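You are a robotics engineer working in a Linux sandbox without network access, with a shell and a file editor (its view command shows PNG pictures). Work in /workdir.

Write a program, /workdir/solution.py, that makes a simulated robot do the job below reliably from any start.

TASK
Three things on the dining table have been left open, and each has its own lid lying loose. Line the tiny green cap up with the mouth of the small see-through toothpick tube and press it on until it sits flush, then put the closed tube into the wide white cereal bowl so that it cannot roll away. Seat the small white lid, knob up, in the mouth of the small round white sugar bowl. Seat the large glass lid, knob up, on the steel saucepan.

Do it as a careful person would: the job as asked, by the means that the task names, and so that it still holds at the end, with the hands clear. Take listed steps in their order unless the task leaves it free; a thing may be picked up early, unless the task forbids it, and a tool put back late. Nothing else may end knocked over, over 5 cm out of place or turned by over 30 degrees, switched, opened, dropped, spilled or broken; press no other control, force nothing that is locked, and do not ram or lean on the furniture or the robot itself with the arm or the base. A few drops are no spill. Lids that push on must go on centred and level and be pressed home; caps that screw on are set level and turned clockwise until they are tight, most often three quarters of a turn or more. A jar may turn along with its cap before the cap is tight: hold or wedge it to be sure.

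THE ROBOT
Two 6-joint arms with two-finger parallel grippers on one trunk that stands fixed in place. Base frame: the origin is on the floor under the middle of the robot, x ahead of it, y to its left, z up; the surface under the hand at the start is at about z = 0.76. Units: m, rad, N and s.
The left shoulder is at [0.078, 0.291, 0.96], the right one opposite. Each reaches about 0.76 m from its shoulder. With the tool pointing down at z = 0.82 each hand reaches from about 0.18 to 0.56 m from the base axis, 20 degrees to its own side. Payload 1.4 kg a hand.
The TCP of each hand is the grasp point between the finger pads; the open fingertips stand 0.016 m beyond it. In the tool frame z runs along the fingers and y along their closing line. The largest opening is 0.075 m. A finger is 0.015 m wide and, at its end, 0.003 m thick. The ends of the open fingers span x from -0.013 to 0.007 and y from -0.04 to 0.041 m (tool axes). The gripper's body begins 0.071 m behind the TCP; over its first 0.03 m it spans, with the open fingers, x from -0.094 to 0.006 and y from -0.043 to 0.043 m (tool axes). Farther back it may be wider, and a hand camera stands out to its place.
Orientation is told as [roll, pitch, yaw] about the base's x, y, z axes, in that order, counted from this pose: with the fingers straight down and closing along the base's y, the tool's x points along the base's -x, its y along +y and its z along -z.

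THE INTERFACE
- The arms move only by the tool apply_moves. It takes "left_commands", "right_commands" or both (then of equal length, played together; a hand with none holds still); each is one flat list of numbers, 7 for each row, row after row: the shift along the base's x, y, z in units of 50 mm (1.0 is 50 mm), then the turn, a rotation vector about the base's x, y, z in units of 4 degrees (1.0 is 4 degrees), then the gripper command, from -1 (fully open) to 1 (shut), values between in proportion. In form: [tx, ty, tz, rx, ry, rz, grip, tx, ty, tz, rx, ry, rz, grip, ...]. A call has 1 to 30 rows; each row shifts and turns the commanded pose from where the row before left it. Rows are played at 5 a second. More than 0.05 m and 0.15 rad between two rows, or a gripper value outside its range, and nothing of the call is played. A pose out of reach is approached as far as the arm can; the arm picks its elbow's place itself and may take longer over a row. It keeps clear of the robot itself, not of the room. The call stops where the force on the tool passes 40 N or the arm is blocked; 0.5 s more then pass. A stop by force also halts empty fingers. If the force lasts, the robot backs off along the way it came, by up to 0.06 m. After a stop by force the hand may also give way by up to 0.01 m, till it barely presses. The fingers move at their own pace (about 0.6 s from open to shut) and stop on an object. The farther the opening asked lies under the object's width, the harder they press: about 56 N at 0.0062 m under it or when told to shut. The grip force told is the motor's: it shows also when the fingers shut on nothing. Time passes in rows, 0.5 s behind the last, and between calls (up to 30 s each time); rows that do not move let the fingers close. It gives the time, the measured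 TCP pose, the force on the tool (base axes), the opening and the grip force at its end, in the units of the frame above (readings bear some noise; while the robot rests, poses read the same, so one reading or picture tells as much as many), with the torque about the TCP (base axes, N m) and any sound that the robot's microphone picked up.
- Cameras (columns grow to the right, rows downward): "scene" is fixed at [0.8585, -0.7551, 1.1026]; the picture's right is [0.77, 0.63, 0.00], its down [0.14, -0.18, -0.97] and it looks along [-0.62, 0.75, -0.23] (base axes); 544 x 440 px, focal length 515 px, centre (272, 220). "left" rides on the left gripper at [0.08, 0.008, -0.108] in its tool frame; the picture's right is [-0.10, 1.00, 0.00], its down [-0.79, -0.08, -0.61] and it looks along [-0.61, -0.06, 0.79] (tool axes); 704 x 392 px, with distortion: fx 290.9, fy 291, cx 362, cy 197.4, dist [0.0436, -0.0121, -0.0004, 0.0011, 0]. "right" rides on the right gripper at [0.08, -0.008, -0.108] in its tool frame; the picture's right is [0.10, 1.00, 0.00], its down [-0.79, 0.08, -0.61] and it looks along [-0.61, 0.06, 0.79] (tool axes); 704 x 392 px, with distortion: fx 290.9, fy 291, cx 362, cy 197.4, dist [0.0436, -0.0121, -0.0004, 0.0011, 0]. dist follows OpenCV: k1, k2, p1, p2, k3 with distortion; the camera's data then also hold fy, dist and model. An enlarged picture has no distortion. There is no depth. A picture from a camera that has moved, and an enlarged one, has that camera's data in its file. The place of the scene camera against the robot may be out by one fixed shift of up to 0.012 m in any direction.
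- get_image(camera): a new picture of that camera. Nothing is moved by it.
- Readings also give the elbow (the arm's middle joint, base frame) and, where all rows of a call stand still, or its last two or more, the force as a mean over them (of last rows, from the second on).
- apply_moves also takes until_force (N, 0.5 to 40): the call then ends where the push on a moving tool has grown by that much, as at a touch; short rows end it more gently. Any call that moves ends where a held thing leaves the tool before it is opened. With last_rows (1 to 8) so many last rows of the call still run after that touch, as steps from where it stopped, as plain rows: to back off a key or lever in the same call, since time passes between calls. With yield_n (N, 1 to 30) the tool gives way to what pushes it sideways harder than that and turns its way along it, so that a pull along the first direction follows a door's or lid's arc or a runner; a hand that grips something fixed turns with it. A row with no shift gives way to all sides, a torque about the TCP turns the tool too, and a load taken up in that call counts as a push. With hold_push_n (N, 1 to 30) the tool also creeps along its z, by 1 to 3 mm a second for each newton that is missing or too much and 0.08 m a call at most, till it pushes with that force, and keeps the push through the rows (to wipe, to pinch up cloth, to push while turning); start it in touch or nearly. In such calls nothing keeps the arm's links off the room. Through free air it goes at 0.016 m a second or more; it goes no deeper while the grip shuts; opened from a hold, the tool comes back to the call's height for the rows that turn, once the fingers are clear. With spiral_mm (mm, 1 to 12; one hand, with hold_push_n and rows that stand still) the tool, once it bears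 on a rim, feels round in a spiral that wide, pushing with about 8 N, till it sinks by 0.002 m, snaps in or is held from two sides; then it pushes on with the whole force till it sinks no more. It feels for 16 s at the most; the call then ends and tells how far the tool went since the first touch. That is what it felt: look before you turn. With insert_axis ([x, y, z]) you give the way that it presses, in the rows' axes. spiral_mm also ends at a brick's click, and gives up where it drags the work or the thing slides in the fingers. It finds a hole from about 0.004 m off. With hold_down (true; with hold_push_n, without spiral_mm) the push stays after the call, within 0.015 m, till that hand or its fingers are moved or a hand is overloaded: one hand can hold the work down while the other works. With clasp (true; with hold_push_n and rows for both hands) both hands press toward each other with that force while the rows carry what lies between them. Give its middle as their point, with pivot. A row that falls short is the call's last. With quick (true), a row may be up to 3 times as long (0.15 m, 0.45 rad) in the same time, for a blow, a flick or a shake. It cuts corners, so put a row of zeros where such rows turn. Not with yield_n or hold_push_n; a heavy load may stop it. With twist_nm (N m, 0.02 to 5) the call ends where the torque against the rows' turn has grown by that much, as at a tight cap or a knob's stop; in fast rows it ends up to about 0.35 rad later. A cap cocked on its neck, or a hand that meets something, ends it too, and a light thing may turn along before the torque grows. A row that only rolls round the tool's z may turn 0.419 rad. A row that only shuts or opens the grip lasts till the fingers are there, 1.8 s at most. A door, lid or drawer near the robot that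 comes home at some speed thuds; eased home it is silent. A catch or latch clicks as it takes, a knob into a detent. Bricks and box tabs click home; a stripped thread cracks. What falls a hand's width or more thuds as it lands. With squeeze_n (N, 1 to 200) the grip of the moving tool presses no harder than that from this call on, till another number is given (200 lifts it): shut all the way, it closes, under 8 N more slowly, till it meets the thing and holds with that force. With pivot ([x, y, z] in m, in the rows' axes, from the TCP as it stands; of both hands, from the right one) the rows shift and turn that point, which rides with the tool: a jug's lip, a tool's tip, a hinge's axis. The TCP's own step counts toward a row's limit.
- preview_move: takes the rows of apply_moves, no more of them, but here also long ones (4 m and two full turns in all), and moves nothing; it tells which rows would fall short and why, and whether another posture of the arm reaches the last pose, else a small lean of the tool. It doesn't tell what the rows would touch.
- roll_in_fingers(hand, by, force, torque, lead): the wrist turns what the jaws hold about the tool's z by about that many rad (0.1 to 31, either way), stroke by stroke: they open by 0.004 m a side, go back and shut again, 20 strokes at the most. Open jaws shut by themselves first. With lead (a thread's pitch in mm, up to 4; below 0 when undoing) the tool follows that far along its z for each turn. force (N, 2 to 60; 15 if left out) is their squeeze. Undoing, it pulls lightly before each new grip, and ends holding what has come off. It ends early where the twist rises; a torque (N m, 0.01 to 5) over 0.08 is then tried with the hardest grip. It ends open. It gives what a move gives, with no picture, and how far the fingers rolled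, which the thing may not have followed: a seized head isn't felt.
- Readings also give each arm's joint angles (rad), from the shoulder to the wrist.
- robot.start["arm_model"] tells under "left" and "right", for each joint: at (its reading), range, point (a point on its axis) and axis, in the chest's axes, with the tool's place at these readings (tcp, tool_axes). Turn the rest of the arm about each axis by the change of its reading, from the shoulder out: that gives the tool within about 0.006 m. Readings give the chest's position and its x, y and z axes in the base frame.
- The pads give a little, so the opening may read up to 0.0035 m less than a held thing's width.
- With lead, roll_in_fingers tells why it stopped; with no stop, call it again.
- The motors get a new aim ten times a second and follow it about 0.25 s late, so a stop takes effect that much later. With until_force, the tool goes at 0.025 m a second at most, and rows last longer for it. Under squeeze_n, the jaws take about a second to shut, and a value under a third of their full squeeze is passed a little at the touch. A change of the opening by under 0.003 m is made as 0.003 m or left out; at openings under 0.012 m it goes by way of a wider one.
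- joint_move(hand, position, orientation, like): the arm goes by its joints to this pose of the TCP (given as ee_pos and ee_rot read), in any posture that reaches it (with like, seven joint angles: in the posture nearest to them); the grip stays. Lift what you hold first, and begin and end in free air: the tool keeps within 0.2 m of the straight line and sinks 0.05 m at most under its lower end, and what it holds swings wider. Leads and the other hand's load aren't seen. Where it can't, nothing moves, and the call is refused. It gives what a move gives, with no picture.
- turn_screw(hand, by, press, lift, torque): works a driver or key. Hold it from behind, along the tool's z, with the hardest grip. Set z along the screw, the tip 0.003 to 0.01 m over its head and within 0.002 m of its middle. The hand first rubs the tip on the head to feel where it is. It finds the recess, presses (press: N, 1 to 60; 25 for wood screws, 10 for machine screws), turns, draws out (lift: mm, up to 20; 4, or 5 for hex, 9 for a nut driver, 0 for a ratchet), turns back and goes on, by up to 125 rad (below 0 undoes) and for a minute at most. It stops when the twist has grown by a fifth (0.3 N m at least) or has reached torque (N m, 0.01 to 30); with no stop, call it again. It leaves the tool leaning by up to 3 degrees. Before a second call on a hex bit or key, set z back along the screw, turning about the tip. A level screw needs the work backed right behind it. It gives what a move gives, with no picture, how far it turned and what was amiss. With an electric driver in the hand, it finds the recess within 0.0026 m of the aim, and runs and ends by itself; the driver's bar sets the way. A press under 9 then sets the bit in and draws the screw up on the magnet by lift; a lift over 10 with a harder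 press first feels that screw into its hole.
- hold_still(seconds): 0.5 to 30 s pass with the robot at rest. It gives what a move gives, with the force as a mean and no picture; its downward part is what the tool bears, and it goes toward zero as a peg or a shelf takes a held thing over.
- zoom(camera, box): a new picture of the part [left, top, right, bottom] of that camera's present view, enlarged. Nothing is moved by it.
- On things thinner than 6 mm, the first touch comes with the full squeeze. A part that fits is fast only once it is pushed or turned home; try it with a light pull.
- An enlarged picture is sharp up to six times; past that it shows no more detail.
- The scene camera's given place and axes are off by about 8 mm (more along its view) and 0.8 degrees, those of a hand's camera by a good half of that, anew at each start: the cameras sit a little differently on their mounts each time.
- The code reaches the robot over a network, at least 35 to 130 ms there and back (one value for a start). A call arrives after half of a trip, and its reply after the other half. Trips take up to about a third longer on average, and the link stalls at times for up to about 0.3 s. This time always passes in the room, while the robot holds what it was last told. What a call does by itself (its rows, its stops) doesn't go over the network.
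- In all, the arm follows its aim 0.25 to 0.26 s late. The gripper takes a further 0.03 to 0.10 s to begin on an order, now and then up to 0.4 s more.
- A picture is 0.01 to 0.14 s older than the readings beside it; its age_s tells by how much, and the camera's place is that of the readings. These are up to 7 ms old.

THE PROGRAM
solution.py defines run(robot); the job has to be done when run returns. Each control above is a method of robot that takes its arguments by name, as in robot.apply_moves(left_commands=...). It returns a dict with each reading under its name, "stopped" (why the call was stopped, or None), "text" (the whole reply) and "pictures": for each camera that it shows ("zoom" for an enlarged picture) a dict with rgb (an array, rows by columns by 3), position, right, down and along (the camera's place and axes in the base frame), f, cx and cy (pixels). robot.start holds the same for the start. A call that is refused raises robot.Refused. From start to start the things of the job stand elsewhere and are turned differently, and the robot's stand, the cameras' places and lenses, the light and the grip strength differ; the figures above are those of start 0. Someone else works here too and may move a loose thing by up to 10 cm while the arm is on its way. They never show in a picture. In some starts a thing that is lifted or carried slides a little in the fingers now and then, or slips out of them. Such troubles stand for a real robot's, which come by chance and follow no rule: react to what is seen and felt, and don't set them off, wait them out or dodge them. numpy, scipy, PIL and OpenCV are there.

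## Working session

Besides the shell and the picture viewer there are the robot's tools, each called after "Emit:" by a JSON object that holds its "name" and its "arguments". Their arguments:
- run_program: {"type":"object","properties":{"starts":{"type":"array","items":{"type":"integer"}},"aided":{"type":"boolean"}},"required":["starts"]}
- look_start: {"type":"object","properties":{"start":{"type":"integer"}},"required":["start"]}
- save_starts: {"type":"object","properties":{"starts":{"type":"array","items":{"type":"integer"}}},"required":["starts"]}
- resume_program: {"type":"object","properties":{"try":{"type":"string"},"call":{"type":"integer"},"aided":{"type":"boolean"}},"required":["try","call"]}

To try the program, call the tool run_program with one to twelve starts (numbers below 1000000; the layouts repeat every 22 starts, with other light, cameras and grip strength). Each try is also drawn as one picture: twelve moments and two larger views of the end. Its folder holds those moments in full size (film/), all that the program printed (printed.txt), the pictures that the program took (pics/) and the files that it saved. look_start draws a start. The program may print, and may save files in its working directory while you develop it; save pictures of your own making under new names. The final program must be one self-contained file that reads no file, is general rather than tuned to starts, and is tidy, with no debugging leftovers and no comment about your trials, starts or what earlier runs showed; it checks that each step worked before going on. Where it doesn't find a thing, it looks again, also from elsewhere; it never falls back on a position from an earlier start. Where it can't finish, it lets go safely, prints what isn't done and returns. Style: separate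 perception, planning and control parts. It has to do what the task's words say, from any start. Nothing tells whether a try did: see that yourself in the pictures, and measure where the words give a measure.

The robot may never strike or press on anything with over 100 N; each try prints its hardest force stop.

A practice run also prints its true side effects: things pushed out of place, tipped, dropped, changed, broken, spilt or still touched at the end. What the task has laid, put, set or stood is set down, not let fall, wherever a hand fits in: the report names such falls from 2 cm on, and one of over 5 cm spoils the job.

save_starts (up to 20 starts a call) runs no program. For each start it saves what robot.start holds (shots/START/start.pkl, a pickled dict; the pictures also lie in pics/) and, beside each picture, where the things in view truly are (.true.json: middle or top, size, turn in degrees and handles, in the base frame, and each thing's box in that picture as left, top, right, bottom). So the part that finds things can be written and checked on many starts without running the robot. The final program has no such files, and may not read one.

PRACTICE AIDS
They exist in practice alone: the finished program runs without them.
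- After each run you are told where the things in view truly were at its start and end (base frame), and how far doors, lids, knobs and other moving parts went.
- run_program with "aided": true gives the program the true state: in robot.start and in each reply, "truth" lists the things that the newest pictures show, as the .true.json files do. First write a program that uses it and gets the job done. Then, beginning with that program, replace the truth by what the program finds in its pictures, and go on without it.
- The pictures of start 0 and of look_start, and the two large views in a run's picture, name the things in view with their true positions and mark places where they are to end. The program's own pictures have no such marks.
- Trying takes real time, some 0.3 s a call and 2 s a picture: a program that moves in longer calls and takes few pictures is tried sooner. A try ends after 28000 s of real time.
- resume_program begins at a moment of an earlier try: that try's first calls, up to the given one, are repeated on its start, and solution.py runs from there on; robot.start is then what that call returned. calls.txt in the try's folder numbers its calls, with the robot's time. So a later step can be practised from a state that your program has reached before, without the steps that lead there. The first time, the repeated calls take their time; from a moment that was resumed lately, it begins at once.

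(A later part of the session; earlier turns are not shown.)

Emit:
{"name": "run_program", "arguments": {"starts": [13,15,16,17,18,19,20,21,1,2], "aided": true}}

```text
start 13: the program ran to its end; ended at 166 s after 69 calls; force stops 0; side effects: pick tube is still touched; pick tube/cap is still touched; picture: runs/019_start13/film.png
truly, at the start (base frame, m): sugar bowl lid middle [0.393, -0.291, 0.778], turned 173.0 degrees; sugar bowl middle [0.556, -0.285, 0.792], turned 123.0 degrees; toothpick tube middle [0.425, -0.101, 0.77], turned 90.0 degrees; cereal bowl middle [0.53, -0.11, 0.794], turned 90.0 degrees; saucepan lid middle [0.252, 0.089, 0.789], turned -175.0 degrees; saucepan middle [0.53, 0.213, 0.809], turned 90.0 degrees; lid middle [0.4, -0.01, 0.769], turned 90.0 degrees
truly, at the end (base frame, m): sugar bowl lid middle [0.393, -0.291, 0.778], turned 173.0 degrees; sugar bowl middle [0.556, -0.285, 0.792], turned 123.0 degrees; toothpick tube middle [0.391, -0.022, 0.833], turned 136.0 degrees; cereal bowl middle [0.53, -0.11, 0.794], turned 90.0 degrees; saucepan lid middle [0.252, 0.089, 0.789], turned -175.0 degrees; saucepan middle [0.53, 0.213, 0.809], turned 90.0 degrees; lid middle [0.392, 0.143, 0.905], turned 130.0 degrees; bag of snacks middle [0.804, -0.104, 0.792]
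Trouble: cap and tube can't be made out together
Trouble: cap and tube can't be made out together
Trouble: cap and tube can't be made out together
Trouble: cap and tube can't be made out together
Trouble: cap and tube can't be made out together
dev limit

start 15: the program ran to its end; ended at 352 s after 184 calls; force stops 0; side effects: none; picture: runs/019_start15/film.png
truly, at the start (base frame, m): sugar bowl lid middle [0.417, -0.257, 0.778], turned 104.0 degrees; sugar bowl middle [0.634, -0.269, 0.792], turned 91.0 degrees; toothpick tube middle [0.475, -0.101, 0.77], turned 90.0 degrees; cereal bowl middle [0.602, -0.116, 0.794], turned -88.0 degrees; saucepan lid middle [0.313, 0.22, 0.789], turned -114.0 degrees; saucepan middle [0.58, 0.213, 0.809], turned 90.0 degrees; lid middle [0.45, -0.01, 0.769], turned 90.0 degrees
truly, at the end (base frame, m): sugar bowl lid middle [0.636, -0.269, 0.836], turned 154.0 degrees; sugar bowl middle [0.635, -0.269, 0.792], turned 91.0 degrees; toothpick tube middle [0.603, -0.115, 0.779], turned 67.0 degrees; cereal bowl middle [0.602, -0.116, 0.794], turned -88.0 degrees; saucepan lid middle [0.581, 0.13, 0.876], turned -50.0 degrees; saucepan middle [0.58, 0.213, 0.809], turned 90.0 degrees; lid middle [0.584, -0.106, 0.779], turned 67.0 degrees
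Trouble: the glass lid slipped out of the fingers
All done.

start 16: the program ran to its end; ended at 349 s after 158 calls; force stops 0; side effects: none; picture: runs/019_start16/film.png
truly, at the start (base frame, m): sugar bowl lid middle [0.501, -0.225, 0.778], turned 19.0 degrees; sugar bowl middle [0.612, -0.063, 0.792], turned 166.0 degrees; toothpick tube middle [0.525, 0.099, 0.77], turned 90.0 degrees; cereal bowl middle [0.63, 0.09, 0.794], turned 90.0 degrees; saucepan lid middle [0.37, 0.26, 0.789], turned -81.0 degrees; saucepan middle [0.63, 0.413, 0.809], turned 90.0 degrees; lid middle [0.5, 0.19, 0.769], turned 90.0 degrees
truly, at the end (base frame, m): sugar bowl lid middle [0.612, -0.062, 0.836], turned 74.0 degrees; sugar bowl middle [0.612, -0.063, 0.792], turned 166.0 degrees; toothpick tube middle [0.627, 0.09, 0.779], turned 57.0 degrees; cereal bowl middle [0.63, 0.09, 0.794], turned 90.0 degrees; saucepan lid middle [0.631, 0.33, 0.875], turned -3.0 degrees; saucepan middle [0.63, 0.413, 0.809], turned 90.0 degrees; lid middle [0.6, -0.655, 0.997], turned 90.0 degrees; lid middle [0.61, 0.101, 0.779], turned 56.0 degrees; orange flask middle [0.6, -0.655, 0.884], turned 90.0 degrees
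All done.

start 17: the program ran to its end; ended at 315 s after 171 calls; force stops 0; side effects: none; picture: runs/019_start17/film.png
truly, at the start (base frame, m): sugar bowl lid middle [0.419, -0.182, 0.778], turned -77.0 degrees; sugar bowl middle [0.528, -0.304, 0.792], turned 19.0 degrees; toothpick tube middle [0.475, -0.001, 0.77], turned 90.0 degrees; cereal bowl middle [0.58, -0.01, 0.794], turned 90.0 degrees; saucepan lid middle [0.317, 0.33, 0.789], turned 124.0 degrees; saucepan middle [0.58, 0.313, 0.809], turned 90.0 degrees; lid middle [0.45, 0.09, 0.769], turned 90.0 degrees; lid middle [0.55, -0.755, 0.997], turned 90.0 degrees; orange flask middle [0.55, -0.755, 0.884], turned 90.0 degrees
truly, at the end (base frame, m): sugar bowl lid middle [0.529, -0.305, 0.836], turned -54.0 degrees; sugar bowl middle [0.528, -0.304, 0.792], turned 19.0 degrees; toothpick tube middle [0.583, -0.011, 0.779], turned 60.0 degrees; cereal bowl middle [0.58, -0.01, 0.794], turned 90.0 degrees; saucepan lid middle [0.581, 0.23, 0.875], turned 160.0 degrees; saucepan middle [0.58, 0.313, 0.809], turned 90.0 degrees
All done.

start 18: the program ran to its end; ended at 400 s after 165 calls; force stops 0; side effects: none; picture: runs/019_start18/film.png
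truly, at the start (base frame, m): sugar bowl lid middle [0.55, -0.236, 0.778], turned -21.0 degrees; sugar bowl middle [0.667, -0.161, 0.792], turned -3.0 degrees; toothpick tube middle [0.575, -0.001, 0.77], turned 90.0 degrees; cereal bowl middle [0.68, -0.01, 0.794], turned 90.0 degrees; saucepan lid middle [0.387, 0.295, 0.789], turned 76.0 degrees; saucepan middle [0.68, 0.313, 0.809], turned 90.0 degrees; lid middle [0.55, 0.09, 0.769], turned 90.0 degrees
truly, at the end (base frame, m): sugar bowl lid middle [0.669, -0.161, 0.836], turned -43.0 degrees; sugar bowl middle [0.668, -0.161, 0.792], turned -3.0 degrees; toothpick tube middle [0.685, -0.002, 0.779], turned 71.0 degrees; cereal bowl middle [0.68, -0.01, 0.794], turned 90.0 degrees; saucepan lid middle [0.685, 0.23, 0.875], turned 125.0 degrees; saucepan middle [0.683, 0.313, 0.809], turned 90.0 degrees
All done.

start 19: the program ran to its end; ended at 206 s after 100 calls; force stops 0; side effects: pick tube/cap is still touched; picture: runs/019_start19/film.png
truly, at the start (base frame, m): sugar bowl lid middle [0.52, -0.26, 0.778], turned 90.0 degrees; sugar bowl middle [0.535, -0.146, 0.792], turned 12.0 degrees; toothpick tube middle [0.575, -0.051, 0.77], turned 90.0 degrees; cereal bowl middle [0.68, -0.06, 0.794], turned 90.0 degrees; saucepan lid middle [0.434, 0.293, 0.789], turned -79.0 degrees; saucepan middle [0.68, 0.263, 0.809], turned 90.0 degrees; lid middle [0.55, 0.04, 0.769], turned 90.0 degrees
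truly, at the end (base frame, m): sugar bowl lid middle [0.52, -0.26, 0.778], turned 90.0 degrees; sugar bowl middle [0.472, -0.084, 0.792], turned 7.0 degrees; toothpick tube middle [0.575, -0.051, 0.77], turned 90.0 degrees; cereal bowl middle [0.68, -0.06, 0.794], turned 90.0 degrees; saucepan lid middle [0.434, 0.293, 0.789], turned -79.0 degrees; saucepan middle [0.68, 0.263, 0.809], turned 90.0 degrees; lid middle [0.537, 0.126, 0.815], turned 98.0 degrees; bag of snacks middle [0.954, -0.054, 0.792]
Trouble: the tube isn't where it was
Trouble: the tube isn't where it was
Trouble: the tube isn't where it was
Trouble: the tube isn't where it was
Trouble: the tube isn't where it was
dev limit

start 20: the program ran to its end; ended at 365 s after 190 calls; force stops 0; side effects: none; picture: runs/019_start20/film.png
truly, at the start (base frame, m): sugar bowl lid middle [0.501, -0.171, 0.778], turned 2.0 degrees; sugar bowl middle [0.663, -0.172, 0.792], turned 140.0 degrees; toothpick tube middle [0.525, 0.049, 0.77], turned 90.0 degrees; cereal bowl middle [0.64, 0.063, 0.794], turned 91.0 degrees; saucepan lid middle [0.371, 0.281, 0.789], turned 4.0 degrees; saucepan middle [0.63, 0.363, 0.809], turned 90.0 degrees; lid middle [0.5, 0.14, 0.769], turned 90.0 degrees; lid middle [0.6, -0.705, 0.997], turned 90.0 degrees; orange flask middle [0.6, -0.705, 0.884], turned 90.0 degrees
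truly, at the end (base frame, m): sugar bowl lid middle [0.663, -0.171, 0.836], turned 41.0 degrees; sugar bowl middle [0.663, -0.172, 0.792], turned 140.0 degrees; toothpick tube middle [0.639, 0.062, 0.779], turned 97.0 degrees; cereal bowl middle [0.64, 0.063, 0.794], turned 91.0 degrees; saucepan lid middle [0.631, 0.281, 0.875], turned -45.0 degrees; saucepan middle [0.63, 0.363, 0.809], turned 90.0 degrees
Trouble: the glass lid slipped out of the fingers
All done.

start 21: the program ran to its end; ended at 417 s after 197 calls; force stops 0; side effects: none; picture: runs/019_start21/film.png
truly, at the start (base frame, m): sugar bowl lid middle [0.492, -0.184, 0.778], turned -101.0 degrees; sugar bowl middle [0.609, -0.121, 0.792], turned 2.0 degrees; toothpick tube middle [0.525, 0.049, 0.77], turned 90.0 degrees; cereal bowl middle [0.661, 0.031, 0.794], turned 92.0 degrees; saucepan lid middle [0.389, 0.312, 0.789], turned 14.0 degrees; saucepan middle [0.63, 0.363, 0.809], turned 90.0 degrees; lid middle [0.5, 0.14, 0.769], turned 90.0 degrees; lid middle [0.6, -0.705, 0.997], turned 90.0 degrees; orange flask middle [0.6, -0.705, 0.884], turned 90.0 degrees
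truly, at the end (base frame, m): sugar bowl lid middle [0.61, -0.121, 0.836], turned -126.0 degrees; sugar bowl middle [0.609, -0.121, 0.792], turned 2.0 degrees; toothpick tube middle [0.666, 0.029, 0.779], turned 27.0 degrees; cereal bowl middle [0.661, 0.031, 0.794], turned 92.0 degrees; saucepan lid middle [0.631, 0.281, 0.875], turned -61.0 degrees; saucepan middle [0.63, 0.363, 0.809], turned 90.0 degrees
Trouble: the glass lid can't be made out from close by
All done.

start 1: the program ran to its end; ended at 491 s after 192 calls; force stops 0; side effects: none; picture: runs/019_start1/film.png
truly, at the start (base frame, m): sugar bowl lid middle [0.529, -0.14, 0.778], turned -9.0 degrees; sugar bowl middle [0.691, -0.2, 0.792], turned -160.0 degrees; toothpick tube middle [0.625, 0.0, 0.77], turned 90.0 degrees; cereal bowl middle [0.75, -0.031, 0.794], turned 95.0 degrees; saucepan lid middle [0.474, 0.249, 0.789], turned 32.0 degrees; saucepan middle [0.73, 0.314, 0.809], turned 90.0 degrees; lid middle [0.6, 0.09, 0.769], turned 90.0 degrees
truly, at the end (base frame, m): sugar bowl lid middle [0.693, -0.199, 0.836], turned -50.0 degrees; sugar bowl middle [0.692, -0.199, 0.792], turned -160.0 degrees; toothpick tube middle [0.748, -0.032, 0.779], turned 59.0 degrees; cereal bowl middle [0.75, -0.031, 0.794], turned 95.0 degrees; saucepan lid middle [0.732, 0.23, 0.875], turned -12.0 degrees; saucepan middle [0.731, 0.313, 0.809], turned 90.0 degrees
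All done.

start 2: the program ran to its end; ended at 314 s after 172 calls; force stops 0; side effects: none; picture: runs/019_start2/film.png
truly, at the start (base frame, m): sugar bowl lid middle [0.391, -0.123, 0.778], turned 54.0 degrees; sugar bowl middle [0.625, -0.208, 0.792], turned 174.0 degrees; toothpick tube middle [0.475, 0.049, 0.77], turned 90.0 degrees; cereal bowl middle [0.58, 0.04, 0.794], turned 90.0 degrees; saucepan lid middle [0.297, 0.252, 0.789], turned -171.0 degrees; saucepan middle [0.58, 0.363, 0.809], turned 90.0 degrees; lid middle [0.45, 0.14, 0.769], turned 90.0 degrees; lid middle [0.55, -0.705, 0.997], turned 90.0 degrees; orange flask middle [0.55, -0.705, 0.884], turned 90.0 degrees
truly, at the end (base frame, m): sugar bowl lid middle [0.627, -0.208, 0.836], turned -29.0 degrees; sugar bowl middle [0.626, -0.208, 0.792], turned 173.0 degrees; toothpick tube middle [0.585, 0.038, 0.779], turned 72.0 degrees; cereal bowl middle [0.58, 0.04, 0.794], turned 90.0 degrees; saucepan lid middle [0.581, 0.28, 0.876], turned 134.0 degrees; saucepan middle [0.58, 0.363, 0.809], turned 90.0 degrees; lid middle [0.566, 0.044, 0.779], turned 72.0 degrees
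All done.
```

```bash
cd /workdir && ./lg 019_start13 . 190 0 50 | grep -v "   mv" | head -90
```

```text
[0 0.0] >> survey
[0 0.0] #0 propose l cereal bowl OK f291 q[0.87] c0.57 at [494 -61 797] 1.5s
[0 0.0] #1 propose l saucepan OK f291 q[0.67] c0.55 at [511 167 812] 2.2s
[0 0.0] #2 propose l glass lid OK f291 q[0.73] c0.67 at [245 125 789] 3.0s
[0 0.0] #3 propose l sugar bowl OK f291 q[0.42] c0.96 at [539 -47 792] 2.0s
[0 0.0] #4 propose l sugar lid OK f291 q[0.82] c1.00 at [370 -229 779] 2.2s
[0 0.0] #5 _accept l sugar lid OK f291 q[0.82] c1.00 at [398 -272 779] ax [0.03 -0.03 1 ] err [4.7 18.7 1.3]
[0 0.0] #6 _accept l cereal bowl OK f291 q[0.87] c0.57 at [518 -74 797] ax [0.06 -0.07 1 ] err [-12.4 36.4 3.2]
[0 0.0] #7 _accept l glass lid OK f291 q[0.73] c0.67 at [264 104 789] err [11.7 15.3 0.1]
[0 0.0] #8 _accept l saucepan OK f291 q[0.67] c0.55 at [531 155 812] ax [0.06 -0.06 1 ] err [1 25.1 2.9]
[0 0.0] #9 track r cereal bowl OK f291 q[0.82 0.82] c0.68 in [-6.1 -7.6 -4 ] 0.7 at [522 -86 797] ax [0.05 -0.08 1 ] err [-7.7 23.7 3.2]
[0 0.0] #10 track r saucepan OK f291 q[0.62 0.58] c0.87 in [6.1 -11.8 -11.6] 1.8 at [525 150 812] ax [0.05 -0.06 1 ] err [-5.1 20.3 2.9] 2.4s
[0 0.0] #11 track r glass lid OK f291 q[0.63 0.62] c0.34 in [-2.9 -7.1 -11.9] 0.3 at [259 105 789] err [7.2 15.8 0.3] 3.7s
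[0 0.0] #12 track r sugar lid OK f291 q[0.86 0.86] c1.00 in [-2.5 1.3 3.9] 0.3 at [392 -275 779] ax [0.03 -0.03 1 ] err [-1.4 15.7 1.1]
[0 0.0] #13 propose r sugar bowl OK f291 q[0.77] c1.00 at [553 -269 793] 1.0s
[0 0.0] #14 _accept r sugar bowl OK f291 q[0.77] c1.00 at [554 -270 793] err [-1.5 15.5 0.6]
[1 19.7] joint_move {'hand': 'left', 'position': [0.2651, 0.0607, 1.0215], 'orientation': [0.009, 0.0, -0.002999999999999999]} 
[2 20.5] joint_move {'hand': 'right', 'position': [0.3081, -0.2456, 1.0193], 'orientation': [0.009000000000000001, -0.0040000000000000036, 0.002]} 
[2 20.5] >> locate cereal bowl saucepan glass lid sugar bowl sugar lid cap tube
[3 23.9] mv l14 [374 208 1032] F[3 -2 2] o75.0 off [0 0.8 0.2] 0.3
[4 23.9] #15 track l cereal bowl OK f291 q[0.7 0.7] c1.00 in [-4.9 0.2 -0.1] 0.5 at [527 -92 797] ax [0.05 -0.08 1 ] err [-3.3 18 3.2]
[4 23.9] #16 track l saucepan OK f291 q[0.66 0.66] c1.00 in [-9.3 -7.2 -1.8] 1.0 at [532 142 812] ax [0.05 -0.06 1 ] err [2.3 12.1 2.9] 1.9s
[4 23.9] #17 track l sugar bowl OK f291 q[0.69 0.69] c0.86 in [5.5 -3 5.2] 0.7 at [554 -272 793] err [-2 12.5 0.6]
[4 23.9] #18 track l sugar lid OK f291 q[0.75 0.75] c1.00 in [-6.4 2.6 5.4] 0.2 at [393 -283 779] ax [0.03 -0.03 1 ] err [-0.1 7.8 1.2]
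[5 23.9] #19 propose l cap OK f1763 q[0.85] c1.00 at [404 -5 769] 1.2s
[5 23.9] #20 _accept l cap OK f1763 q[0.85] c1.00 at [407 -4 769] ax [0.01 0 1 ] err [7 6 0]
[6 23.9] #21 propose l tube MISS f1777 q[0.32 0.31] c1.00 1.5s
[7 23.9] #22 propose l tube MISS f1729 q[0.34 0.3 ] c1.00 1.4s
[8 23.9] #23 propose l tube OK f1731 q[0.71] c1.00 at [429 -93 771] 2.7s
[8 23.9] #24 _accept l tube OK f1731 q[0.71] c1.00 at [428 -94 771] ax [1 -0.01 -0.02] err [3.5 7.2 1.1]
[8 23.9] >> stow_tube closed tube cereal bowl
[8 23.9] >> fetch_both
[8 23.9] >> locate tube cap
[8 23.9] >> locate cap
[8 23.9] >> pick cap [left] 
[8 23.9] >> locate cap
[9 37.8] mv r14 [333 -336 1024] F[2 1 2] o75.0 off [-2.6 -0.5 2 ] 0.5
[10 41.6] mv l16 [380 15 838] F[1 0 2] o75.0 off [-0.3 -1 -2 ] 0.8
[11 41.6] #25 track l cereal bowl OK f291 q[0.66 0.65] c0.71 in [-9.7 4.6 -3.9] 1.9 at [522 -98 797] ax [0.05 -0.07 1 ] err [-8.3 12 3.2] 2.9s
[11 41.6] #26 track l saucepan OK f291 q[0.74 0.48] c0.32 in [-0.8 7 5 ] 0.5 at [534 136 812] ax [0.05 -0.06 1 ] err [4.3 6.2 2.9]
[11 41.6] #27 track l sugar lid OK f291 q[0.68 0.68] c1.00 in [2.7 0.6 12.2] 0.9 at [400 -286 779] ax [0.03 -0.03 1 ] err [6.7 4.7 1.1] 1.8s
[12 41.6] #28 track l cap OK f1725 q[0.85 0.4 ] c1.00 in [0.1 3.2 -2.6] 0.7 at [410 -6 769] ax [0.01 0 1 ] err [10.2 4.1 0.2]
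[12 41.6] >> locate cap
[12 41.6] >> close_in left cap T[2 0 19]z[-0.34 0 -0.94] T[406 -4 779]z[0.3 -0.13 -0.94]
[13 48.6] mv l3 [380 16 837] F[0 0 1] o43.9 
[14 49.9] mv l4 [389 9 800] F[0 0 2] o43.9 off [-0.8 -1.2 0.7] 0.2
[15 49.9] #29 track l cap OK f1463 q[0.8 0.21] c1.00 in [-1.8 2.8 0.1] 0.1 at [411 -8 769] ax [0.01 0 1 ] err [11.3 1.6 0.2]
[16 51.5] mv l3 [393 6 783] F[-5 4 1] o43.9 off [-2.7 0.6 -2.3] 0.6
[17 51.5] #30 track l cap OK f1372 q[0.79 0.28] c1.00 in [1.2 1.4 0.8] 0.2 at [413 -9 769] ax [0.01 0 1 ] err [13.1 1.4 0.2]
[18 53.0] mv l3 [402 5 775] F[-4 2 1] o43.9 off [1.2 -0.1 0.6] 0.2
[19 53.0] #31 track l cap OK f1276 q[0.8 0.8] c1.00 in [-0.4 0.9 0.5] 0.1 at [414 -9 769] ax [0.01 0 1 ] err [13.8 0.8 0.2]
[20 55.3] mv l3 [404 3 775] F[-3 2 1] o21.4 {'squeeze_n': 35} 
[21 57.3] mv l7 [398 5 819] F[0 1 -2] o21.4 off [-0.4 -0.5 -2 ] 0.3
[22 57.3] #32 track l cap OK f1237 q[0.82 0.19] c0.54 in [-0.3 -2.1 -0.8] 1.2 at [409 -8 813] ax [0.03 0 1 ] err [13.6 -1.8 0.1]
[22 57.3] >> locate tube
[22 57.3] >> pick tube [right] 
[22 57.3] >> locate tube
[23 61.8] mv l16 [396 82 850] F[4 -3 0] o21.4 off [-0.1 -1.9 1 ] 0.3
[24 65.8] mv r17 [388 -101 853] F[1 0 2] o75.0 off [-1.8 1.5 0.5] 0.2
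[25 65.8] #33 track r cereal bowl OK f291 q[0.7 0.69] c0.82 in [0.1 -1.6 3.9] 2.0 at [520 -96 797] ax [0.04 -0.08 1 ] err [-9.5 14 3.1] 3.1s
[25 65.8] #34 track r saucepan OK f291 q[0.7 0.43] c0.32 in [6 -2.1 -9.3] 0.1 at [534 134 812] ax [0.05 -0.06 1 ] err [4.1 3.9 3 ]
[25 65.8] #35 track r sugar bowl OK f291 q[0.66 0.66] c0.75 in [1.4 -9.7 1.3] 1.0 at [551 -277 792] err [-4.8 7.6 0.5] 1.2s
[25 65.8] #36 track r sugar lid OK f291 q[0.77 0.77] c0.54 in [7.9 -2 -7.9] 0.3 at [396 -286 779] ax [0.03 -0.03 1 ] err [2.9 4.8 1.2]
[26 65.8] #37 track r tube OK f1204 q[0.83 0.29] c1.00 in [2.9 3.2 -0.9] 1.2 at [432 -98 771] ax [1 -0.01 -0.02] err [7.2 3.5 1.3]
[26 65.8] >> locate tube
[26 65.8] >> close_in right tube T[9 0 4]z[-0.94 0 0.34] T[414 -97 779]z[0.32 0 -0.95]
[27 72.6] mv r3 [388 -102 852] F[0 0 2] o42.1 
[28 74.1] mv r5 [400 -94 807] F[-4 -2 0] o42.1 off [-1.7 2.3 -0.1] 0.5
[29 74.1] #38 track r tube OK f1096 q[0.82 0.4 ] c1.00 in [0.6 -2 -0.9] 0.1 at [430 -98 771] ax [1 -0.01 -0.02] err [5.5 2.8 1.3]
[30 75.7] mv r3 [404 -97 788] F[-5 -2 1] o42.1 off [-2.1 -0.6 -0.8] 0.5
[31 75.7] #39 track r tube OK f1035 q[0.82 0.82] c1.00 in [-0.1 -0.1 -0.2] 0.1 at [430 -98 771] ax [1 -0.01 -0.02] err [5.3 2.7 1.3]
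[32 77.3] mv r3 [411 -95 780] F[-3 -2 2] o42.1 off [1.3 2.1 2.1] 0.7
[33 78.5] mv r2 [411 -95 780] F[-6 -3 3] o42.1 off [1 1.9 1.6] 0.3
[34 79.4] mv r2 [411 -95 780] F[0 2 3] o42.1 off [1.1 1.9 1.6] 0.4
[35 79.4] #40 track r tube OK f981 q[0.83 0.83] c1.00 in [0.1 -0.8 -0.3] 0.1 at [430 -98 771] ax [1 -0.01 -0.02] err [4.9 2.5 1.3]
[36 80.9] mv r2 [411 -95 780] F[-2 0 4] o42.1 off [1.6 2 2 ] 0.5
[37 81.8] mv r2 [411 -95 780] F[2 3 6] o42.1 off [1.4 1.9 1.8] 0.7
[38 82.8] mv r2 [410 -95 779] F[0 1 5] o42.1 off [1.1 2 1.5] 0.6
[39 83.8] mv r2 [410 -96 779] F[-1 2 6] o42.1 off [1 1.8 0.9] 0.6
[40 85.7] mv r3 [411 -94 779] F[-1 1 5] o19.8 {'squeeze_n': 35} 
[41 87.9] mv r8 [402 -96 822] F[0 -1 -3] o19.6 off [-3 -1.2 -3.2] 0.7
[42 87.9] #41 track r tube OK f981 q[0.81 0.81] c0.59 in [0.3 -0.5 -0.5] 0.5 at [420 -96 815] ax [1 0 -0.03] err [3.9 4.8 1.6]
[42 87.9] >> line_up
[42 87.9] == meeting tube cap -> [T[390 -33 836]z[0.12 0.91 -0.4 ],T[404 44 906]z[0.56 -0.58 -0.59]] 
[43 92.7] mv l15 [394 141 852] F[5 -3 -1] o21.4 off [0.6 -1.1 2.2] 0.5
[44 99.3] mv r30 [387 -33 854] F[0 0 3] o19.6 off [-2.9 -2.1 18.4] 0.3
[45 100.5] mv r3 [386 -33 833] F[0 1 2] o19.6 
[46 104.7] mv l18 [399 52 893] F[-1 0 2] o21.4 off [1.6 -0.6 -0.7] 0.4
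[47 104.7] #42 track r tube OK f750 q[0.78 0.77] c0.60 in [0 -0.1 -0.4] 0.2 at [391 -19 840] ax [0.25 0.67 0.7 ] err [2.1 5.4 7.8]
[47 104.7] #43 track r cap MISS f750 q[0.91 0.9 ] c0.26 1.4s
```

```bash
cd /workdir && ./lg 019_start19 . 190 25 62 | head -90; cat show.py
```

```text
[25 71.9] mv r25 [529 -63 847] F[0 0 2] o75.0 off [-1.8 0.9 0.8] 0.2
[26 71.9] #31 track r cereal bowl OK f291 q[0.77 0.32] c0.88 in [19.4 6.2 -5.7] 1.5 at [674 -68 794] err [-6.1 -7.8 0.4]
[26 71.9] #32 track r saucepan OK f291 q[0.64 0.58] c0.45 in [-13.7 -1.7 -5.7] 0.5 at [671 160 807] ax [0 0.03 1 ] err [-9.3 -19.9 -1.8] 2.1s
[26 71.9] #33 track r sugar bowl MISS f291 q[0.17 0.16] c0.80 3.8s
[26 71.9] #34 track r sugar lid OK f291 q[0.83 0.83] c0.32 in [6.5 0.8 3.3] 0.4 at [511 -269 778] err [-9.4 -8.6 0.4]
[26 71.9] #35 propose r sugar bowl OK f291 q[0.65] c0.41 at [471 -90 792] 2.5s
[27 71.9] #36 track r tube OK f1219 q[0.49 0.48] c1.00 in [-1 0.7 2.7] 0.3 at [567 -57 771] ax [1 -0.02 -0.01] err [-8 -5.7 0.9] 1.2s
[27 71.9] >> locate tube
[27 71.9] >> close_in right tube T[8 0 4]z[-0.87 0 0.5 ] T[547 -56 778]z[0.5 -0.01 -0.87]
[28 83.8] mv r3 [528 -63 846] F[0 0 1] o42.1 
[29 85.4] mv r5 [539 -43 806] F[-3 -3 1] o42.1 off [1.2 2.8 -1.1] 0.6
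[30 85.4] #37 track r tube MISS f1181 q[0.27 0.26] c1.00 1.3s
[31 85.4] #38 track r tube MISS f1181 q[0.27 0.25] c1.00 1.1s
[31 85.4] !! TROUBLE in close_in the tube isn't where it was
[31 85.4] >> stow_tube closed tube cereal bowl
[31 85.4] >> fetch_both
[31 85.4] >> locate tube cap
[31 85.4] >> look_at tube 0.2600 tube cap
[31 85.4] == viewpoint right [0.567 -0.057 0.771] -> T[501 -46 886]z[0.34 -0.03 -0.94] 
[32 89.9] mv r3 [540 -43 806] F[-3 -2 1] o75.0 
[33 94.2] mv r18 [506 -37 885] F[2 1 1] o75.0 off [0.2 -0.9 -3 ] 0.4
[34 94.2] #39 track r cereal bowl OK f291 q[0.85] c0.87 in [0.1 0.8 -0.9] 0.2 at [674 -67 794] err [-6 -6.6 0.4]
[34 94.2] #40 track r saucepan OK f291 q[0.68 0.68] c0.21 in [0.9 2.9 2.1] 0.4 at [668 159 807] ax [0 0.03 1 ] err [-11.8 -20.6 -1.8] 1.8s
[34 94.2] #41 track r sugar bowl MISS f291 q[0.16 0.15] c0.93 1.7s
[34 94.2] #42 track r sugar lid OK f291 q[0.73] c0.66 in [1.1 1.3 -0.1] 0.1 at [511 -266 778] err [-9 -6 0.5]
[34 94.2] #43 propose r sugar bowl OK f291 q[0.78] c0.45 at [467 -87 793] 3.2s
[34 94.2] #44 _accept r sugar bowl OK f291 q[0.78] c0.45 at [467 -88 793] err [-5 -4.1 0.8]
[35 94.2] #45 propose r tube OK f1060 q[0.76] c1.00 at [568 -56 771] 2.5s
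[35 94.2] #46 _accept r tube OK f1060 q[0.76] c1.00 at [567 -56 771] ax [1 -0.01 -0.01] err [-7.6 -5.4 0.9]
[35 94.2] >> locate tube
[35 94.2] >> pick tube [right] 
[35 94.2] >> locate tube
[36 107.9] mv r16 [535 -47 852] F[10 6 0] o75.0 off [-2.5 -1.3 -3.2] 0.7
[37 107.9] #47 track r cereal bowl OK f291 q[0.75] c0.79 in [-2.1 1.2 0 ] 0.0 at [674 -67 794] err [-6.3 -6.9 0.3]
[37 107.9] #48 track r saucepan OK f291 q[0.64 0.63] c0.31 in [0.4 1 0 ] 0.2 at [670 159 807] ax [0 0.02 1 ] err [-10.1 -21.2 -1.8] 2.2s
[37 107.9] #49 track r sugar bowl OK f291 q[0.7 0.68] c0.38 in [0.4 0.2 -0.6] 0.1 at [467 -88 793] err [-4.8 -4.3 0.9]
[37 107.9] #50 track r sugar lid OK f291 q[0.84] c0.29 in [0.2 0.2 0.7] 0.0 at [512 -266 778] err [-8.5 -6.1 0.5]
[38 107.9] #51 track r tube OK f1191 q[0.76 0.76] c0.95 in [-0.2 0 0.9] 0.0 at [568 -57 771] ax [1 -0.02 -0.01] err [-6.7 -6.1 0.7]
[38 107.9] >> locate tube
[38 107.9] >> close_in right tube T[9 0 6]z[-0.94 0 0.34] T[550 -57 779]z[0.34 -0.01 -0.94]
[39 112.9] mv r3 [536 -47 853] F[7 5 0] o42.1 
[40 114.5] mv r5 [544 -47 810] F[-8 -4 0] o42.1 off [-0.8 0 -1.3] 0.3
[41 114.5] #52 track r tube OK f1086 q[0.8 0.79] c0.69 in [0.7 -0.6 1.3] 0.0 at [569 -57 771] ax [1 -0.02 -0.01] err [-6.3 -5.9 0.6]
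[42 116.2] mv r3 [551 -48 795] F[-10 -4 0] o42.1 off [-0.4 -1.6 1.5] 0.4
[43 116.2] #53 track r tube OK f1035 q[0.86 0.86] c0.41 in [0.3 0.1 1 ] 0.1 at [569 -57 770] ax [1 -0.02 -0.01] err [-6 -5.7 0.5]
[44 117.9] mv r3 [558 -45 782] F[-14 -7 1] o42.1 off [1.8 1.3 0 ] 0.7
[45 118.8] mv r2 [558 -46 782] F[-3 -1 1] o42.1 off [2.2 1 -0.1] 0.4
[46 120.0] mv r3 [555 -47 781] F[6 2 -1] o42.1 off [-1 -0.5 -1.1] 0.3
[48 120.0] !! TROUBLE in close_in the tube isn't where it was
[48 120.0] >> stow_tube closed tube cereal bowl
[48 120.0] >> fetch_both
[48 120.0] >> locate tube cap
[48 120.0] >> look_at tube 0.2600 tube cap
[48 120.0] == viewpoint right [0.569 -0.057 0.77 ] -> T[503 -46 886]z[0.34 -0.03 -0.94] 
[49 122.9] mv r3 [555 -52 782] F[0 0 1] o75.0 
[50 127.2] mv r18 [507 -37 886] F[9 5 1] o75.0 off [-0.3 -0.9 -3.3] 0.3
[51 127.2] #54 track r cereal bowl OK f291 q[0.83] c0.89 in [0.7 1.1 -0.6] 0.0 at [675 -67 794] err [-5.4 -7.4 0.3]
[51 127.2] #55 track r saucepan OK f291 q[0.67 0.67] c0.24 in [0.1 0.6 0.2] 0.2 at [671 159 807] ax [-0.01 0.02 1 ] err [-9.2 -20.7 -1.7] 1.8s
[51 127.2] #56 track r sugar bowl OK f291 q[0.77] c0.45 in [-0.2 0.2 -0.9] 0.0 at [467 -88 793] err [-4.7 -4.5 1.1]
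[51 127.2] #57 track r sugar lid OK f291 q[0.74] c0.66 in [0.2 0.3 0 ] 0.1 at [511 -266 778] err [-8.6 -6.4 0.5]
[52 127.2] #58 propose r tube OK f1061 q[0.75] c1.00 at [569 -58 771] 2.5s
[52 127.2] #59 _accept r tube OK f1061 q[0.75] c1.00 at [568 -58 771] ax [1 -0.02 0 ] err [-6.6 -6.5 0.8]
[52 127.2] >> locate tube
[52 127.2] >> pick tube [right] 
[52 127.2] >> locate tube
[53 136.2] mv r16 [535 -47 851] F[5 4 -1] o75.0 off [-2.8 -0.9 -3.8] 0.7
[54 136.2] #60 track r cereal bowl OK f291 q[0.75] c0.79 in [-1.5 0.2 -0.2] 0.0 at [675 -69 794] err [-5.4 -8.7 0.3]
[54 136.2] #61 track r saucepan OK f291 q[0.63 0.63] c0.32 in [0.3 0.4 -0.3] 0.1 at [672 158 807] ax [-0.01 0.02 1 ] err [-8.2 -21.6 -1.7] 2.3s
[54 136.2] #62 track r sugar bowl OK f291 q[0.7] c0.37 in [0 0.3 0 ] 0.1 at [468 -89 793] err [-4.4 -4.8 1.1]
[54 136.2] #63 track r sugar lid OK f291 q[0.85] c0.28 in [0.1 -0.1 0.2] 0.0 at [512 -266 778] err [-8.3 -6.4 0.5]
[55 136.2] #64 track r tube OK f1192 q[0.78 0.78] c0.95 in [-0.1 0.2 1 ] 0.1 at [569 -58 771] ax [1 -0.02 0 ] err [-5.6 -6.6 0.6]
[55 136.2] >> locate tube
[55 136.2] >> close_in right tube T[9 0 6]z[-0.94 0 0.34] T[551 -57 779]z[0.34 -0.01 -0.94]
[56 140.9] mv r3 [536 -47 852] F[8 5 0] o42.1 
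[57 142.6] mv r5 [545 -50 812] F[1 1 1] o42.1 off [-0.6 -2.2 0.8] 0.1
[58 142.6] #65 track r tube OK f1096 q[0.81 0.8 ] c0.67 in [0.9 -0.6 1.2] 0.1 at [570 -58 770] ax [1 -0.02 0 ] err [-5.2 -6.6 0.5]
[59 144.2] mv r3 [551 -46 790] F[-9 -5 0] o42.1 off [-0.9 0.9 -3 ] 0.4
[60 144.2] #66 track r tube OK f1035 q[0.83 0.83] c0.31 in [0.9 -0.1 0.4] 0.1 at [570 -58 770] ax [1 -0.02 0 ] err [-5.1 -6.5 0.5]
[61 145.9] mv r3 [558 -43 781] F[-6 -4 0] o42.1 off [1.4 2.5 -0.6] 0.3
[62 146.9] mv r2 [559 -43 781] F[5 4 -1] o42.1 off [2.4 2.6 -0.6] 0.6
# show.py rundir idx... : overlays of recorded looks (after state red, prediction green)
exec(open('/workdir/lib.py').read())
class Fake: pass
def loadpic(d,pic,side):
    if pic:
        calls=[int(l.split()[0]) for l in open(d+'/calls.txt') if l.split()[-1] in('zoom','get_image')]
        fs=sorted([x for x in glob.glob(d+'/pics/*.png') if not os.path.basename(x).startswith('000')],key=lambda x:int(os.path.basename(x).split('_')[0]))
        f=fs[calls.index(pic[0])-len(calls)][:-4]
    else: f=f'{d}/pics/000_{side}'
    p=json.load(open(f+'.json')); p['rgb']=cv2.imread(f+'.png')[:,:,::-1]; return p
def loadrun(d):
    R=pickle.load(open(d+'/rec.pkl','rb')); st=R['start']; st['pictures']=st.get('pictures') or {s:loadpic(d,None,s) for s in('left','right')}
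    rb=Fake(); rb.start=st; W=World(st); return R['rec'],W,Eyes(rb,W)
def restore(W,E,r,which='before'):
    s=r[which]; W.P=s['P'].astype(float)
    for k,h in W.hands.items():
        for a,b in s['hands'][k].items(): setattr(h,a,np.copy(b) if isinstance(b,np.ndarray) else b)
        E.tip_views[h]=r['tips'][k]
    for k,(hs,l,*z) in s['things'].items(): t=W.things[k]; t.holder=W.hands[hs] if hs else None; t.local=None if l is None else l.copy(); t.sure=z[0] if z else l is not None
def rundir(a): return a if os.path.isdir(a) else sorted(glob.glob(f'/workdir/runs/*{a}*'))[-1]
if __name__=='__main__' and sys.argv[0].endswith('show.py'):
    d=rundir(sys.argv[1]); rec,W,E=loadrun(d); ims=[]; sc=1
    for a in sys.argv[2:]:
        if a.startswith('s='): sc=float(a[2:]); continue
        r=rec[int(a.rstrip('n'))]; v=View(loadpic(d,r['pic'],r['side'])); h=W.hands[r['side']]; th=W.things[r['thing']]
        restore(W,E,r); pred=inverse(h.camera)@th.pose if th.known else None
        restore(W,E,r,'after'); E._aim(h,v,th)
        im=draw(v,[],1,f"#{a} {r['side']} {r['thing']} {r['ok']} q{r['fit'][1] if r['fit'] else 0:.2f}")
        if not a.endswith('n'):
          for T,col in ((pred,(0,200,0)),(r['fit'][0] if r['fit'] else None,(0,0,255))):
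            if T is not None:
                P,_=v.contour(th.shape,v.pose@T)
                if len(P): dots(im,v.project(P[~v.hidden(P)]),1,col)
        ims.append(im)
    mont(ims,2 if sc>0.7 else 3,sc=sc)
```

```bash
cd /workdir && ./lg 019_start13 . 190 47 58 | head -30;  python3 show.py 019_start13 43 45 s=0.8 && cp v/a.png v/b.png && python3 show.py 019_start19 31 36 37 53 s=0.8
```

```text
[47 104.7] #42 track r tube OK f750 q[0.78 0.77] c0.60 in [0 -0.1 -0.4] 0.2 at [391 -19 840] ax [0.25 0.67 0.7 ] err [2.1 5.4 7.8]
[47 104.7] #43 track r cap MISS f750 q[0.91 0.9 ] c0.26 1.4s
[48 104.7] #44 track l cap OK f518 q[0.81 0.81] c0.57 in [0 0 -0.8] 1.7 at [410 36 898] ax [-0.2 0.69 0.7 ] err [17.9 -4.4 -5.4]
[48 104.7] #45 track l tube MISS f518 q[0.51 0.46] c0.54 1.2s
[48 104.7] !! TROUBLE in line_up cap and tube can't be made out together
[48 104.7] >> stow_tube closed tube cereal bowl
[48 104.7] >> fetch_both
[48 104.7] >> locate tube cap
[48 104.7] >> line_up
[48 104.7] == meeting tube cap -> [T[390 -33 837]z[0.12 0.91 -0.4 ],T[404 43 906]z[0.58 -0.57 -0.57]] 
[49 112.2] mv l14 [398 149 895] F[4 -1 0] o21.4 off [0.6 -0.6 2.3] 0.7
[50 114.9] mv r10 [389 -31 833] F[0 -1 3] o19.6 off [-0.4 -1.2 -3.2] 0.4
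[51 118.5] mv l15 [398 53 892] F[-4 3 1] o21.4 off [0 0.3 -0.8] 0.2
[52 118.5] #46 track r tube OK f750 q[0.78 0.78] c0.60 in [0 0 -0.3] 0.0 at [394 -17 840] ax [0.25 0.67 0.7 ] err [2.2 6 7.6]
[52 118.5] #47 track r cap MISS f750 q[0.92 0.92] c0.18 1.3s
[53 118.5] #48 track l cap OK f518 q[0.84 0.84] c0.55 in [0 0 -0.3] 0.1 at [409 36 898] ax [-0.22 0.68 0.7 ] err [16.9 -5.5 -5.3]
[53 118.5] #49 track l tube MISS f518 q[0.46 0.45] c0.73 1.3s
[53 118.5] !! TROUBLE in line_up cap and tube can't be made out together
[53 118.5] >> stow_tube closed tube cereal bowl
[53 118.5] >> fetch_both
[53 118.5] >> locate tube cap
[53 118.5] >> line_up
[53 118.5] == meeting tube cap -> [T[390 -32 837]z[0.12 0.91 -0.4 ],T[405 43 905]z[0.59 -0.57 -0.57]] 
[54 126.2] mv l15 [398 150 896] F[3 -2 -1] o21.4 off [1.6 -0.6 3.7] 0.9
[55 128.8] mv r10 [390 -30 836] F[0 -1 3] o19.6 off [0.1 0.1 -0.1] 0.1
[56 132.5] mv l15 [397 54 892] F[-3 2 -1] o21.4 off [-1.1 1.2 -1.3] 0.3
[57 132.5] #50 track r tube OK f765 q[0.79 0.79] c0.59 in [0 0 -0.1] 0.0 at [394 -16 843] ax [0.24 0.66 0.71] err [1.4 6.3 7.6]
[57 132.5] #51 track r cap MISS f765 q[0.88 0.88] c0.18 1.5s
[58 132.5] #52 track l cap OK f518 q[0.82 0.82] c0.55 in [0 0 -0.2] 0.3 at [408 37 897] ax [-0.22 0.68 0.7 ] err [17 -6.2 -4.9]
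[58 132.5] #53 track l tube MISS f518 q[0.43 0.39] c0.61 1.3s
```

View /workdir/v/b.png

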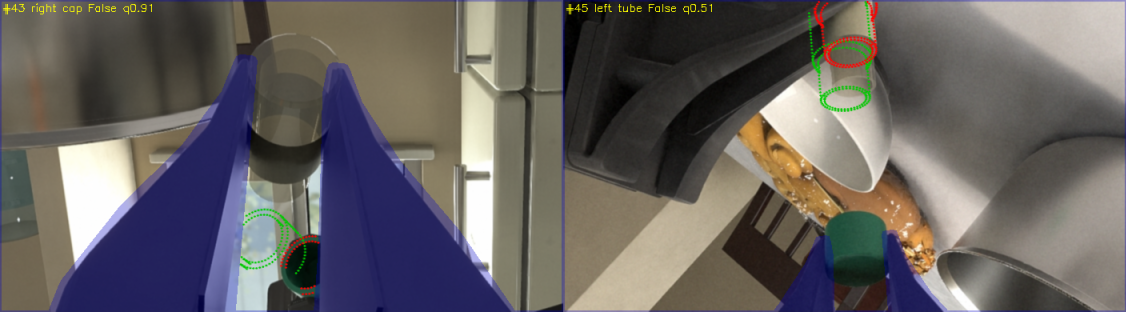

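View /workdir/v/a.png

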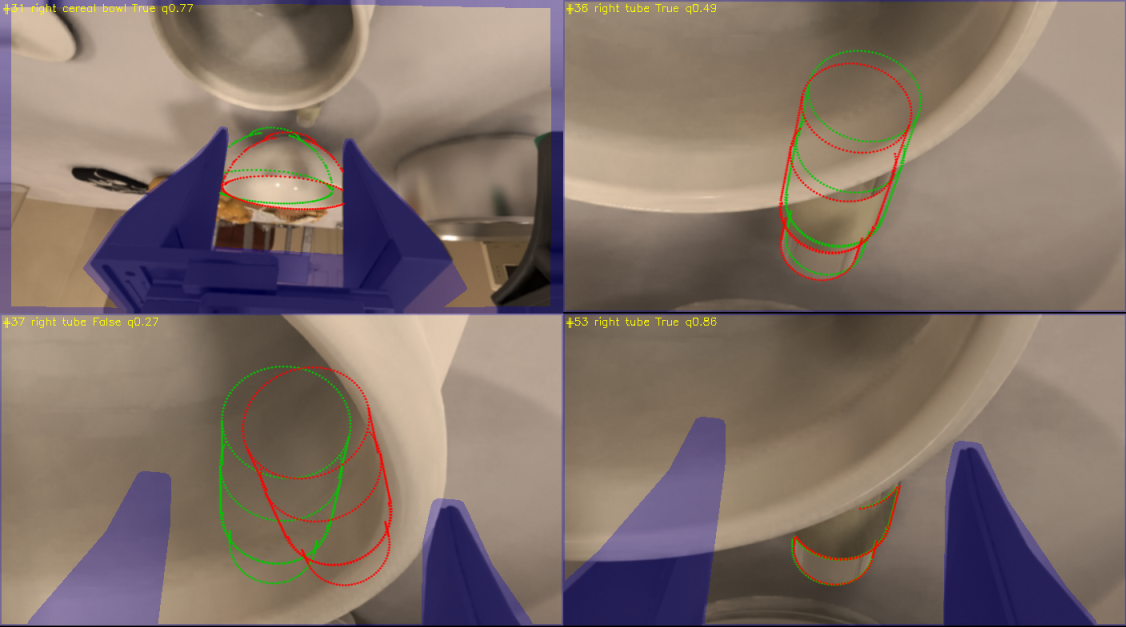

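```bash
cd /workdir && for s in 15 20; do n=$(./lg 019_start$s "TROUBLE" | head -1 | sed 's/^\[\([0-9]*\).*/\1/'); ./lg 019_start$s . 170 $((n-4)) $((n+4)) | grep -v "track . \(cereal\|sugar\)"; echo; done; n=$(./lg 019_start21 "TROUBLE" | head -1 | sed 's/^\[\([0-9]*\).*/\1/');  ./lg 019_start21 "glass|>>" 170 $((n-22)) $((n+8)) | head -60
```

```text
[139 254.4] mv l3 [309 223 810] F[-2 0 1] o39.9 {'squeeze_n': 55} 
[140 256.2] mv l6 [309 222 840] F[-1 0 -6] o39.9 off [-0.3 -0.2 2.4] 0.2
[141 256.2] #104 track l glass lid OK f435 q[0.71 0.71] c0.71 in [-0.1 1.7 -0.1] 0.1 at [317 224 819] ax [0.01 0 1 ] err [6.2 3.5 -0.1]
[141 256.2] >> locate saucepan
[142 258.6] mv l30 [314 223 917] F[0 1 0] o0.0 stopped in row 4 (left hand): the held thing left the tool; the commanded pose is now the measured one 
[143 260.2] hold_still {'seconds': 1.0} 
[143 260.2] !! TROUBLE in seat_lid the glass lid slipped out of the fingers
[143 260.2] >> seat_lid glass lid saucepan
[143 260.2] >> locate glass lid saucepan
[143 260.2] >> look_at glass lid 0.2600 glass lid saucepan
[143 260.2] == viewpoint left [0.322 0.224 0.771] -> T[307 246 905]z[0 0 -1] 
[144 262.1] mv l3 [314 222 917] F[0 0 0] o74.9 
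[145 265.6] mv l14 [300 243 903] F[-3 2 -1] o74.9 off [-0.1 -0.3 -1.7] 0.4
[146 265.6] #105 track l saucepan OK f291 q[0.7 0.7] c0.30 in [-0.6 -3.7 -0.1] 0.2 at [590 135 806] err [9.7 5.2 -3.5]
[146 265.6] #106 propose l glass lid OK f291 q[0.75] c0.96 at [317 225 789] 1.7s
[146 265.6] #107 _accept l glass lid OK f291 q[0.75] c0.96 at [317 225 789] err [5.3 3.7 0.1]
[146 265.6] >> locate glass lid
[146 265.6] >> pick glass lid [left,right] 
[146 265.6] >> locate glass lid
[147 271.5] mv l15 [305 252 876] F[1 0 2] o74.9 off [0.1 0.3 -2.8] 0.3

[141 273.0] mv l3 [372 280 814] F[0 0 -1] o63.0 off [1.8 -0.2 2 ] 0.4
[142 274.3] mv l3 [371 281 812] F[0 -1 2] o63.0 off [0.1 1 0.2] 0.3
[143 275.7] mv l3 [370 281 811] F[0 0 2] o40.1 {'squeeze_n': 55} 
[144 278.2] mv l7 [378 279 846] F[1 0 -3] o0.0 stopped in row 7 (left hand): the held thing left the tool; the commanded pose is now the measured one off [8.1 -2 7.1] 2.1
[145 279.8] hold_still {'seconds': 1.0} 
[145 279.8] !! TROUBLE in pick the glass lid slipped out of the fingers
[145 279.8] >> seat_lid glass lid saucepan
[145 279.8] >> locate glass lid saucepan
[145 279.8] >> look_at glass lid 0.2600 glass lid saucepan
[145 279.8] == viewpoint left [0.383 0.275 0.771] -> T[377 249 897]z[0 0 -1] 
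[146 281.9] mv l3 [378 279 846] F[0 0 0] o74.8 
[147 285.8] mv l16 [372 253 896] F[-4 0 -1] o74.8 off [-1.3 0.2 0 ] 0.3
[148 285.8] #112 track l saucepan OK f291 q[0.76 0.75] c0.47 in [1.3 2.8 2.7] 0.2 at [631 272 806] err [0.6 -8.5 -2.5]
[148 285.8] #113 propose l glass lid OK f291 q[0.76] c0.93 at [373 278 789] 1.8s
[148 285.8] #114 _accept l glass lid OK f291 q[0.76] c0.93 at [373 278 789] err [3.3 -4.5 0 ]
[148 285.8] >> locate glass lid
[148 285.8] >> pick glass lid [left,right] 
[148 285.8] >> locate glass lid
[149 292.4] mv l16 [349 261 880] F[0 0 2] o74.8 off [-2.1 1.7 0.6] 0.4

[127 241.1] >> let_go right 0.0410 0.0040 0.0698
[129 244.7] >> look_at sugar lid 0.2390
[133 250.1] >> seat_lid glass lid saucepan
[133 250.1] >> locate glass lid saucepan
[133 250.1] >> locate glass lid
[133 250.1] >> pick glass lid [left,right] 
[133 250.1] >> locate glass lid
[135 256.5] #106 track l glass lid MISS f291 q[0.12 0.12] c0.60 5.6s
[135 256.5] #109 propose l glass lid OK f291 q[0.51] c0.42 at [343 372 789] 6.8s
[136 256.5] #110 track l glass lid MISS f673 q[0.14 0.14] c0.61 5.7s
[137 256.5] #113 track l glass lid MISS f291 q[0.12 0.12] c0.60 5.4s
[137 256.5] #116 propose l glass lid OK f291 q[0.9] c0.40 at [340 376 789] 4.3s
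[137 256.5] #117 _accept l glass lid OK f291 q[0.9] c0.40 at [340 375 789] err [-8 14.1 -0.1]
[137 256.5] >> locate glass lid
[139 292.9] #120 track l glass lid OK f291 q[0.76] c0.65 in [0.1 0.2 -0.3] 0.1 at [340 375 789] err [-8.5 14 -0.1]
[140 292.9] #123 track l glass lid OK f666 q[0.77] c0.65 in [0 0 -0] 0.0 at [339 375 789] err [-8.6 13.7 -0.1]
[140 292.9] >> locate glass lid
[142 302.5] #125 track l glass lid OK f291 q[0.7 0.47] c0.67 in [-3.5 3.2 0.2] 0.7 at [342 374 789] err [-6 13 0] 2.7s
[143 302.5] #126 track l glass lid OK f675 q[0.76] c0.68 in [-0.1 0.1 0.1] 0.1 at [342 374 789] err [-5.9 13.2 0 ]
[143 302.5] >> locate glass lid
[145 316.3] #129 track l glass lid OK f291 q[0.78 0.78] c0.65 in [-1 -1.4 -1.6] 0.2 at [342 374 789] err [-6.2 13.3 0 ]
[146 316.3] #132 track l glass lid OK f672 q[0.77] c0.65 in [-0.1 0 -0.1] 0.0 at [342 374 789] err [-6.4 13.1 0 ]
[146 316.3] !! TROUBLE in pick the glass lid can't be made out from close by
[146 316.3] >> seat_lid glass lid saucepan
[146 316.3] >> locate glass lid saucepan
[146 316.3] >> locate glass lid
[146 316.3] >> pick glass lid [left,right] 
[146 316.3] >> locate glass lid
[148 326.4] #134 track l glass lid OK f291 q[0.71 0.56] c0.66 in [-3.9 2.3 -0.1] 0.1 at [344 373 789] err [-3.6 12.4 0 ]
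[149 326.4] #135 track l glass lid OK f673 q[0.76] c0.67 in [0 0 0.1] 0.1 at [344 374 789] err [-3.6 12.6 0 ]
[149 326.4] >> locate glass lid
[151 337.1] #138 track l glass lid OK f291 q[0.77 0.77] c0.64 in [-2.2 -1.2 -2.7] 0.1 at [341 374 789] err [-6.7 12.7 0 ]
[152 337.1] #141 track l glass lid OK f670 q[0.78] c0.65 in [0 -0.1 -0.4] 0.0 at [341 374 789] err [-7.1 12.7 0 ]
[152 337.1] >> locate glass lid
[154 346.4] #143 track l glass lid OK f291 q[0.7 0.56] c0.66 in [-4 2.1 0 ] 0.2 at [344 373 789] err [-4.1 12.2 0 ]
```

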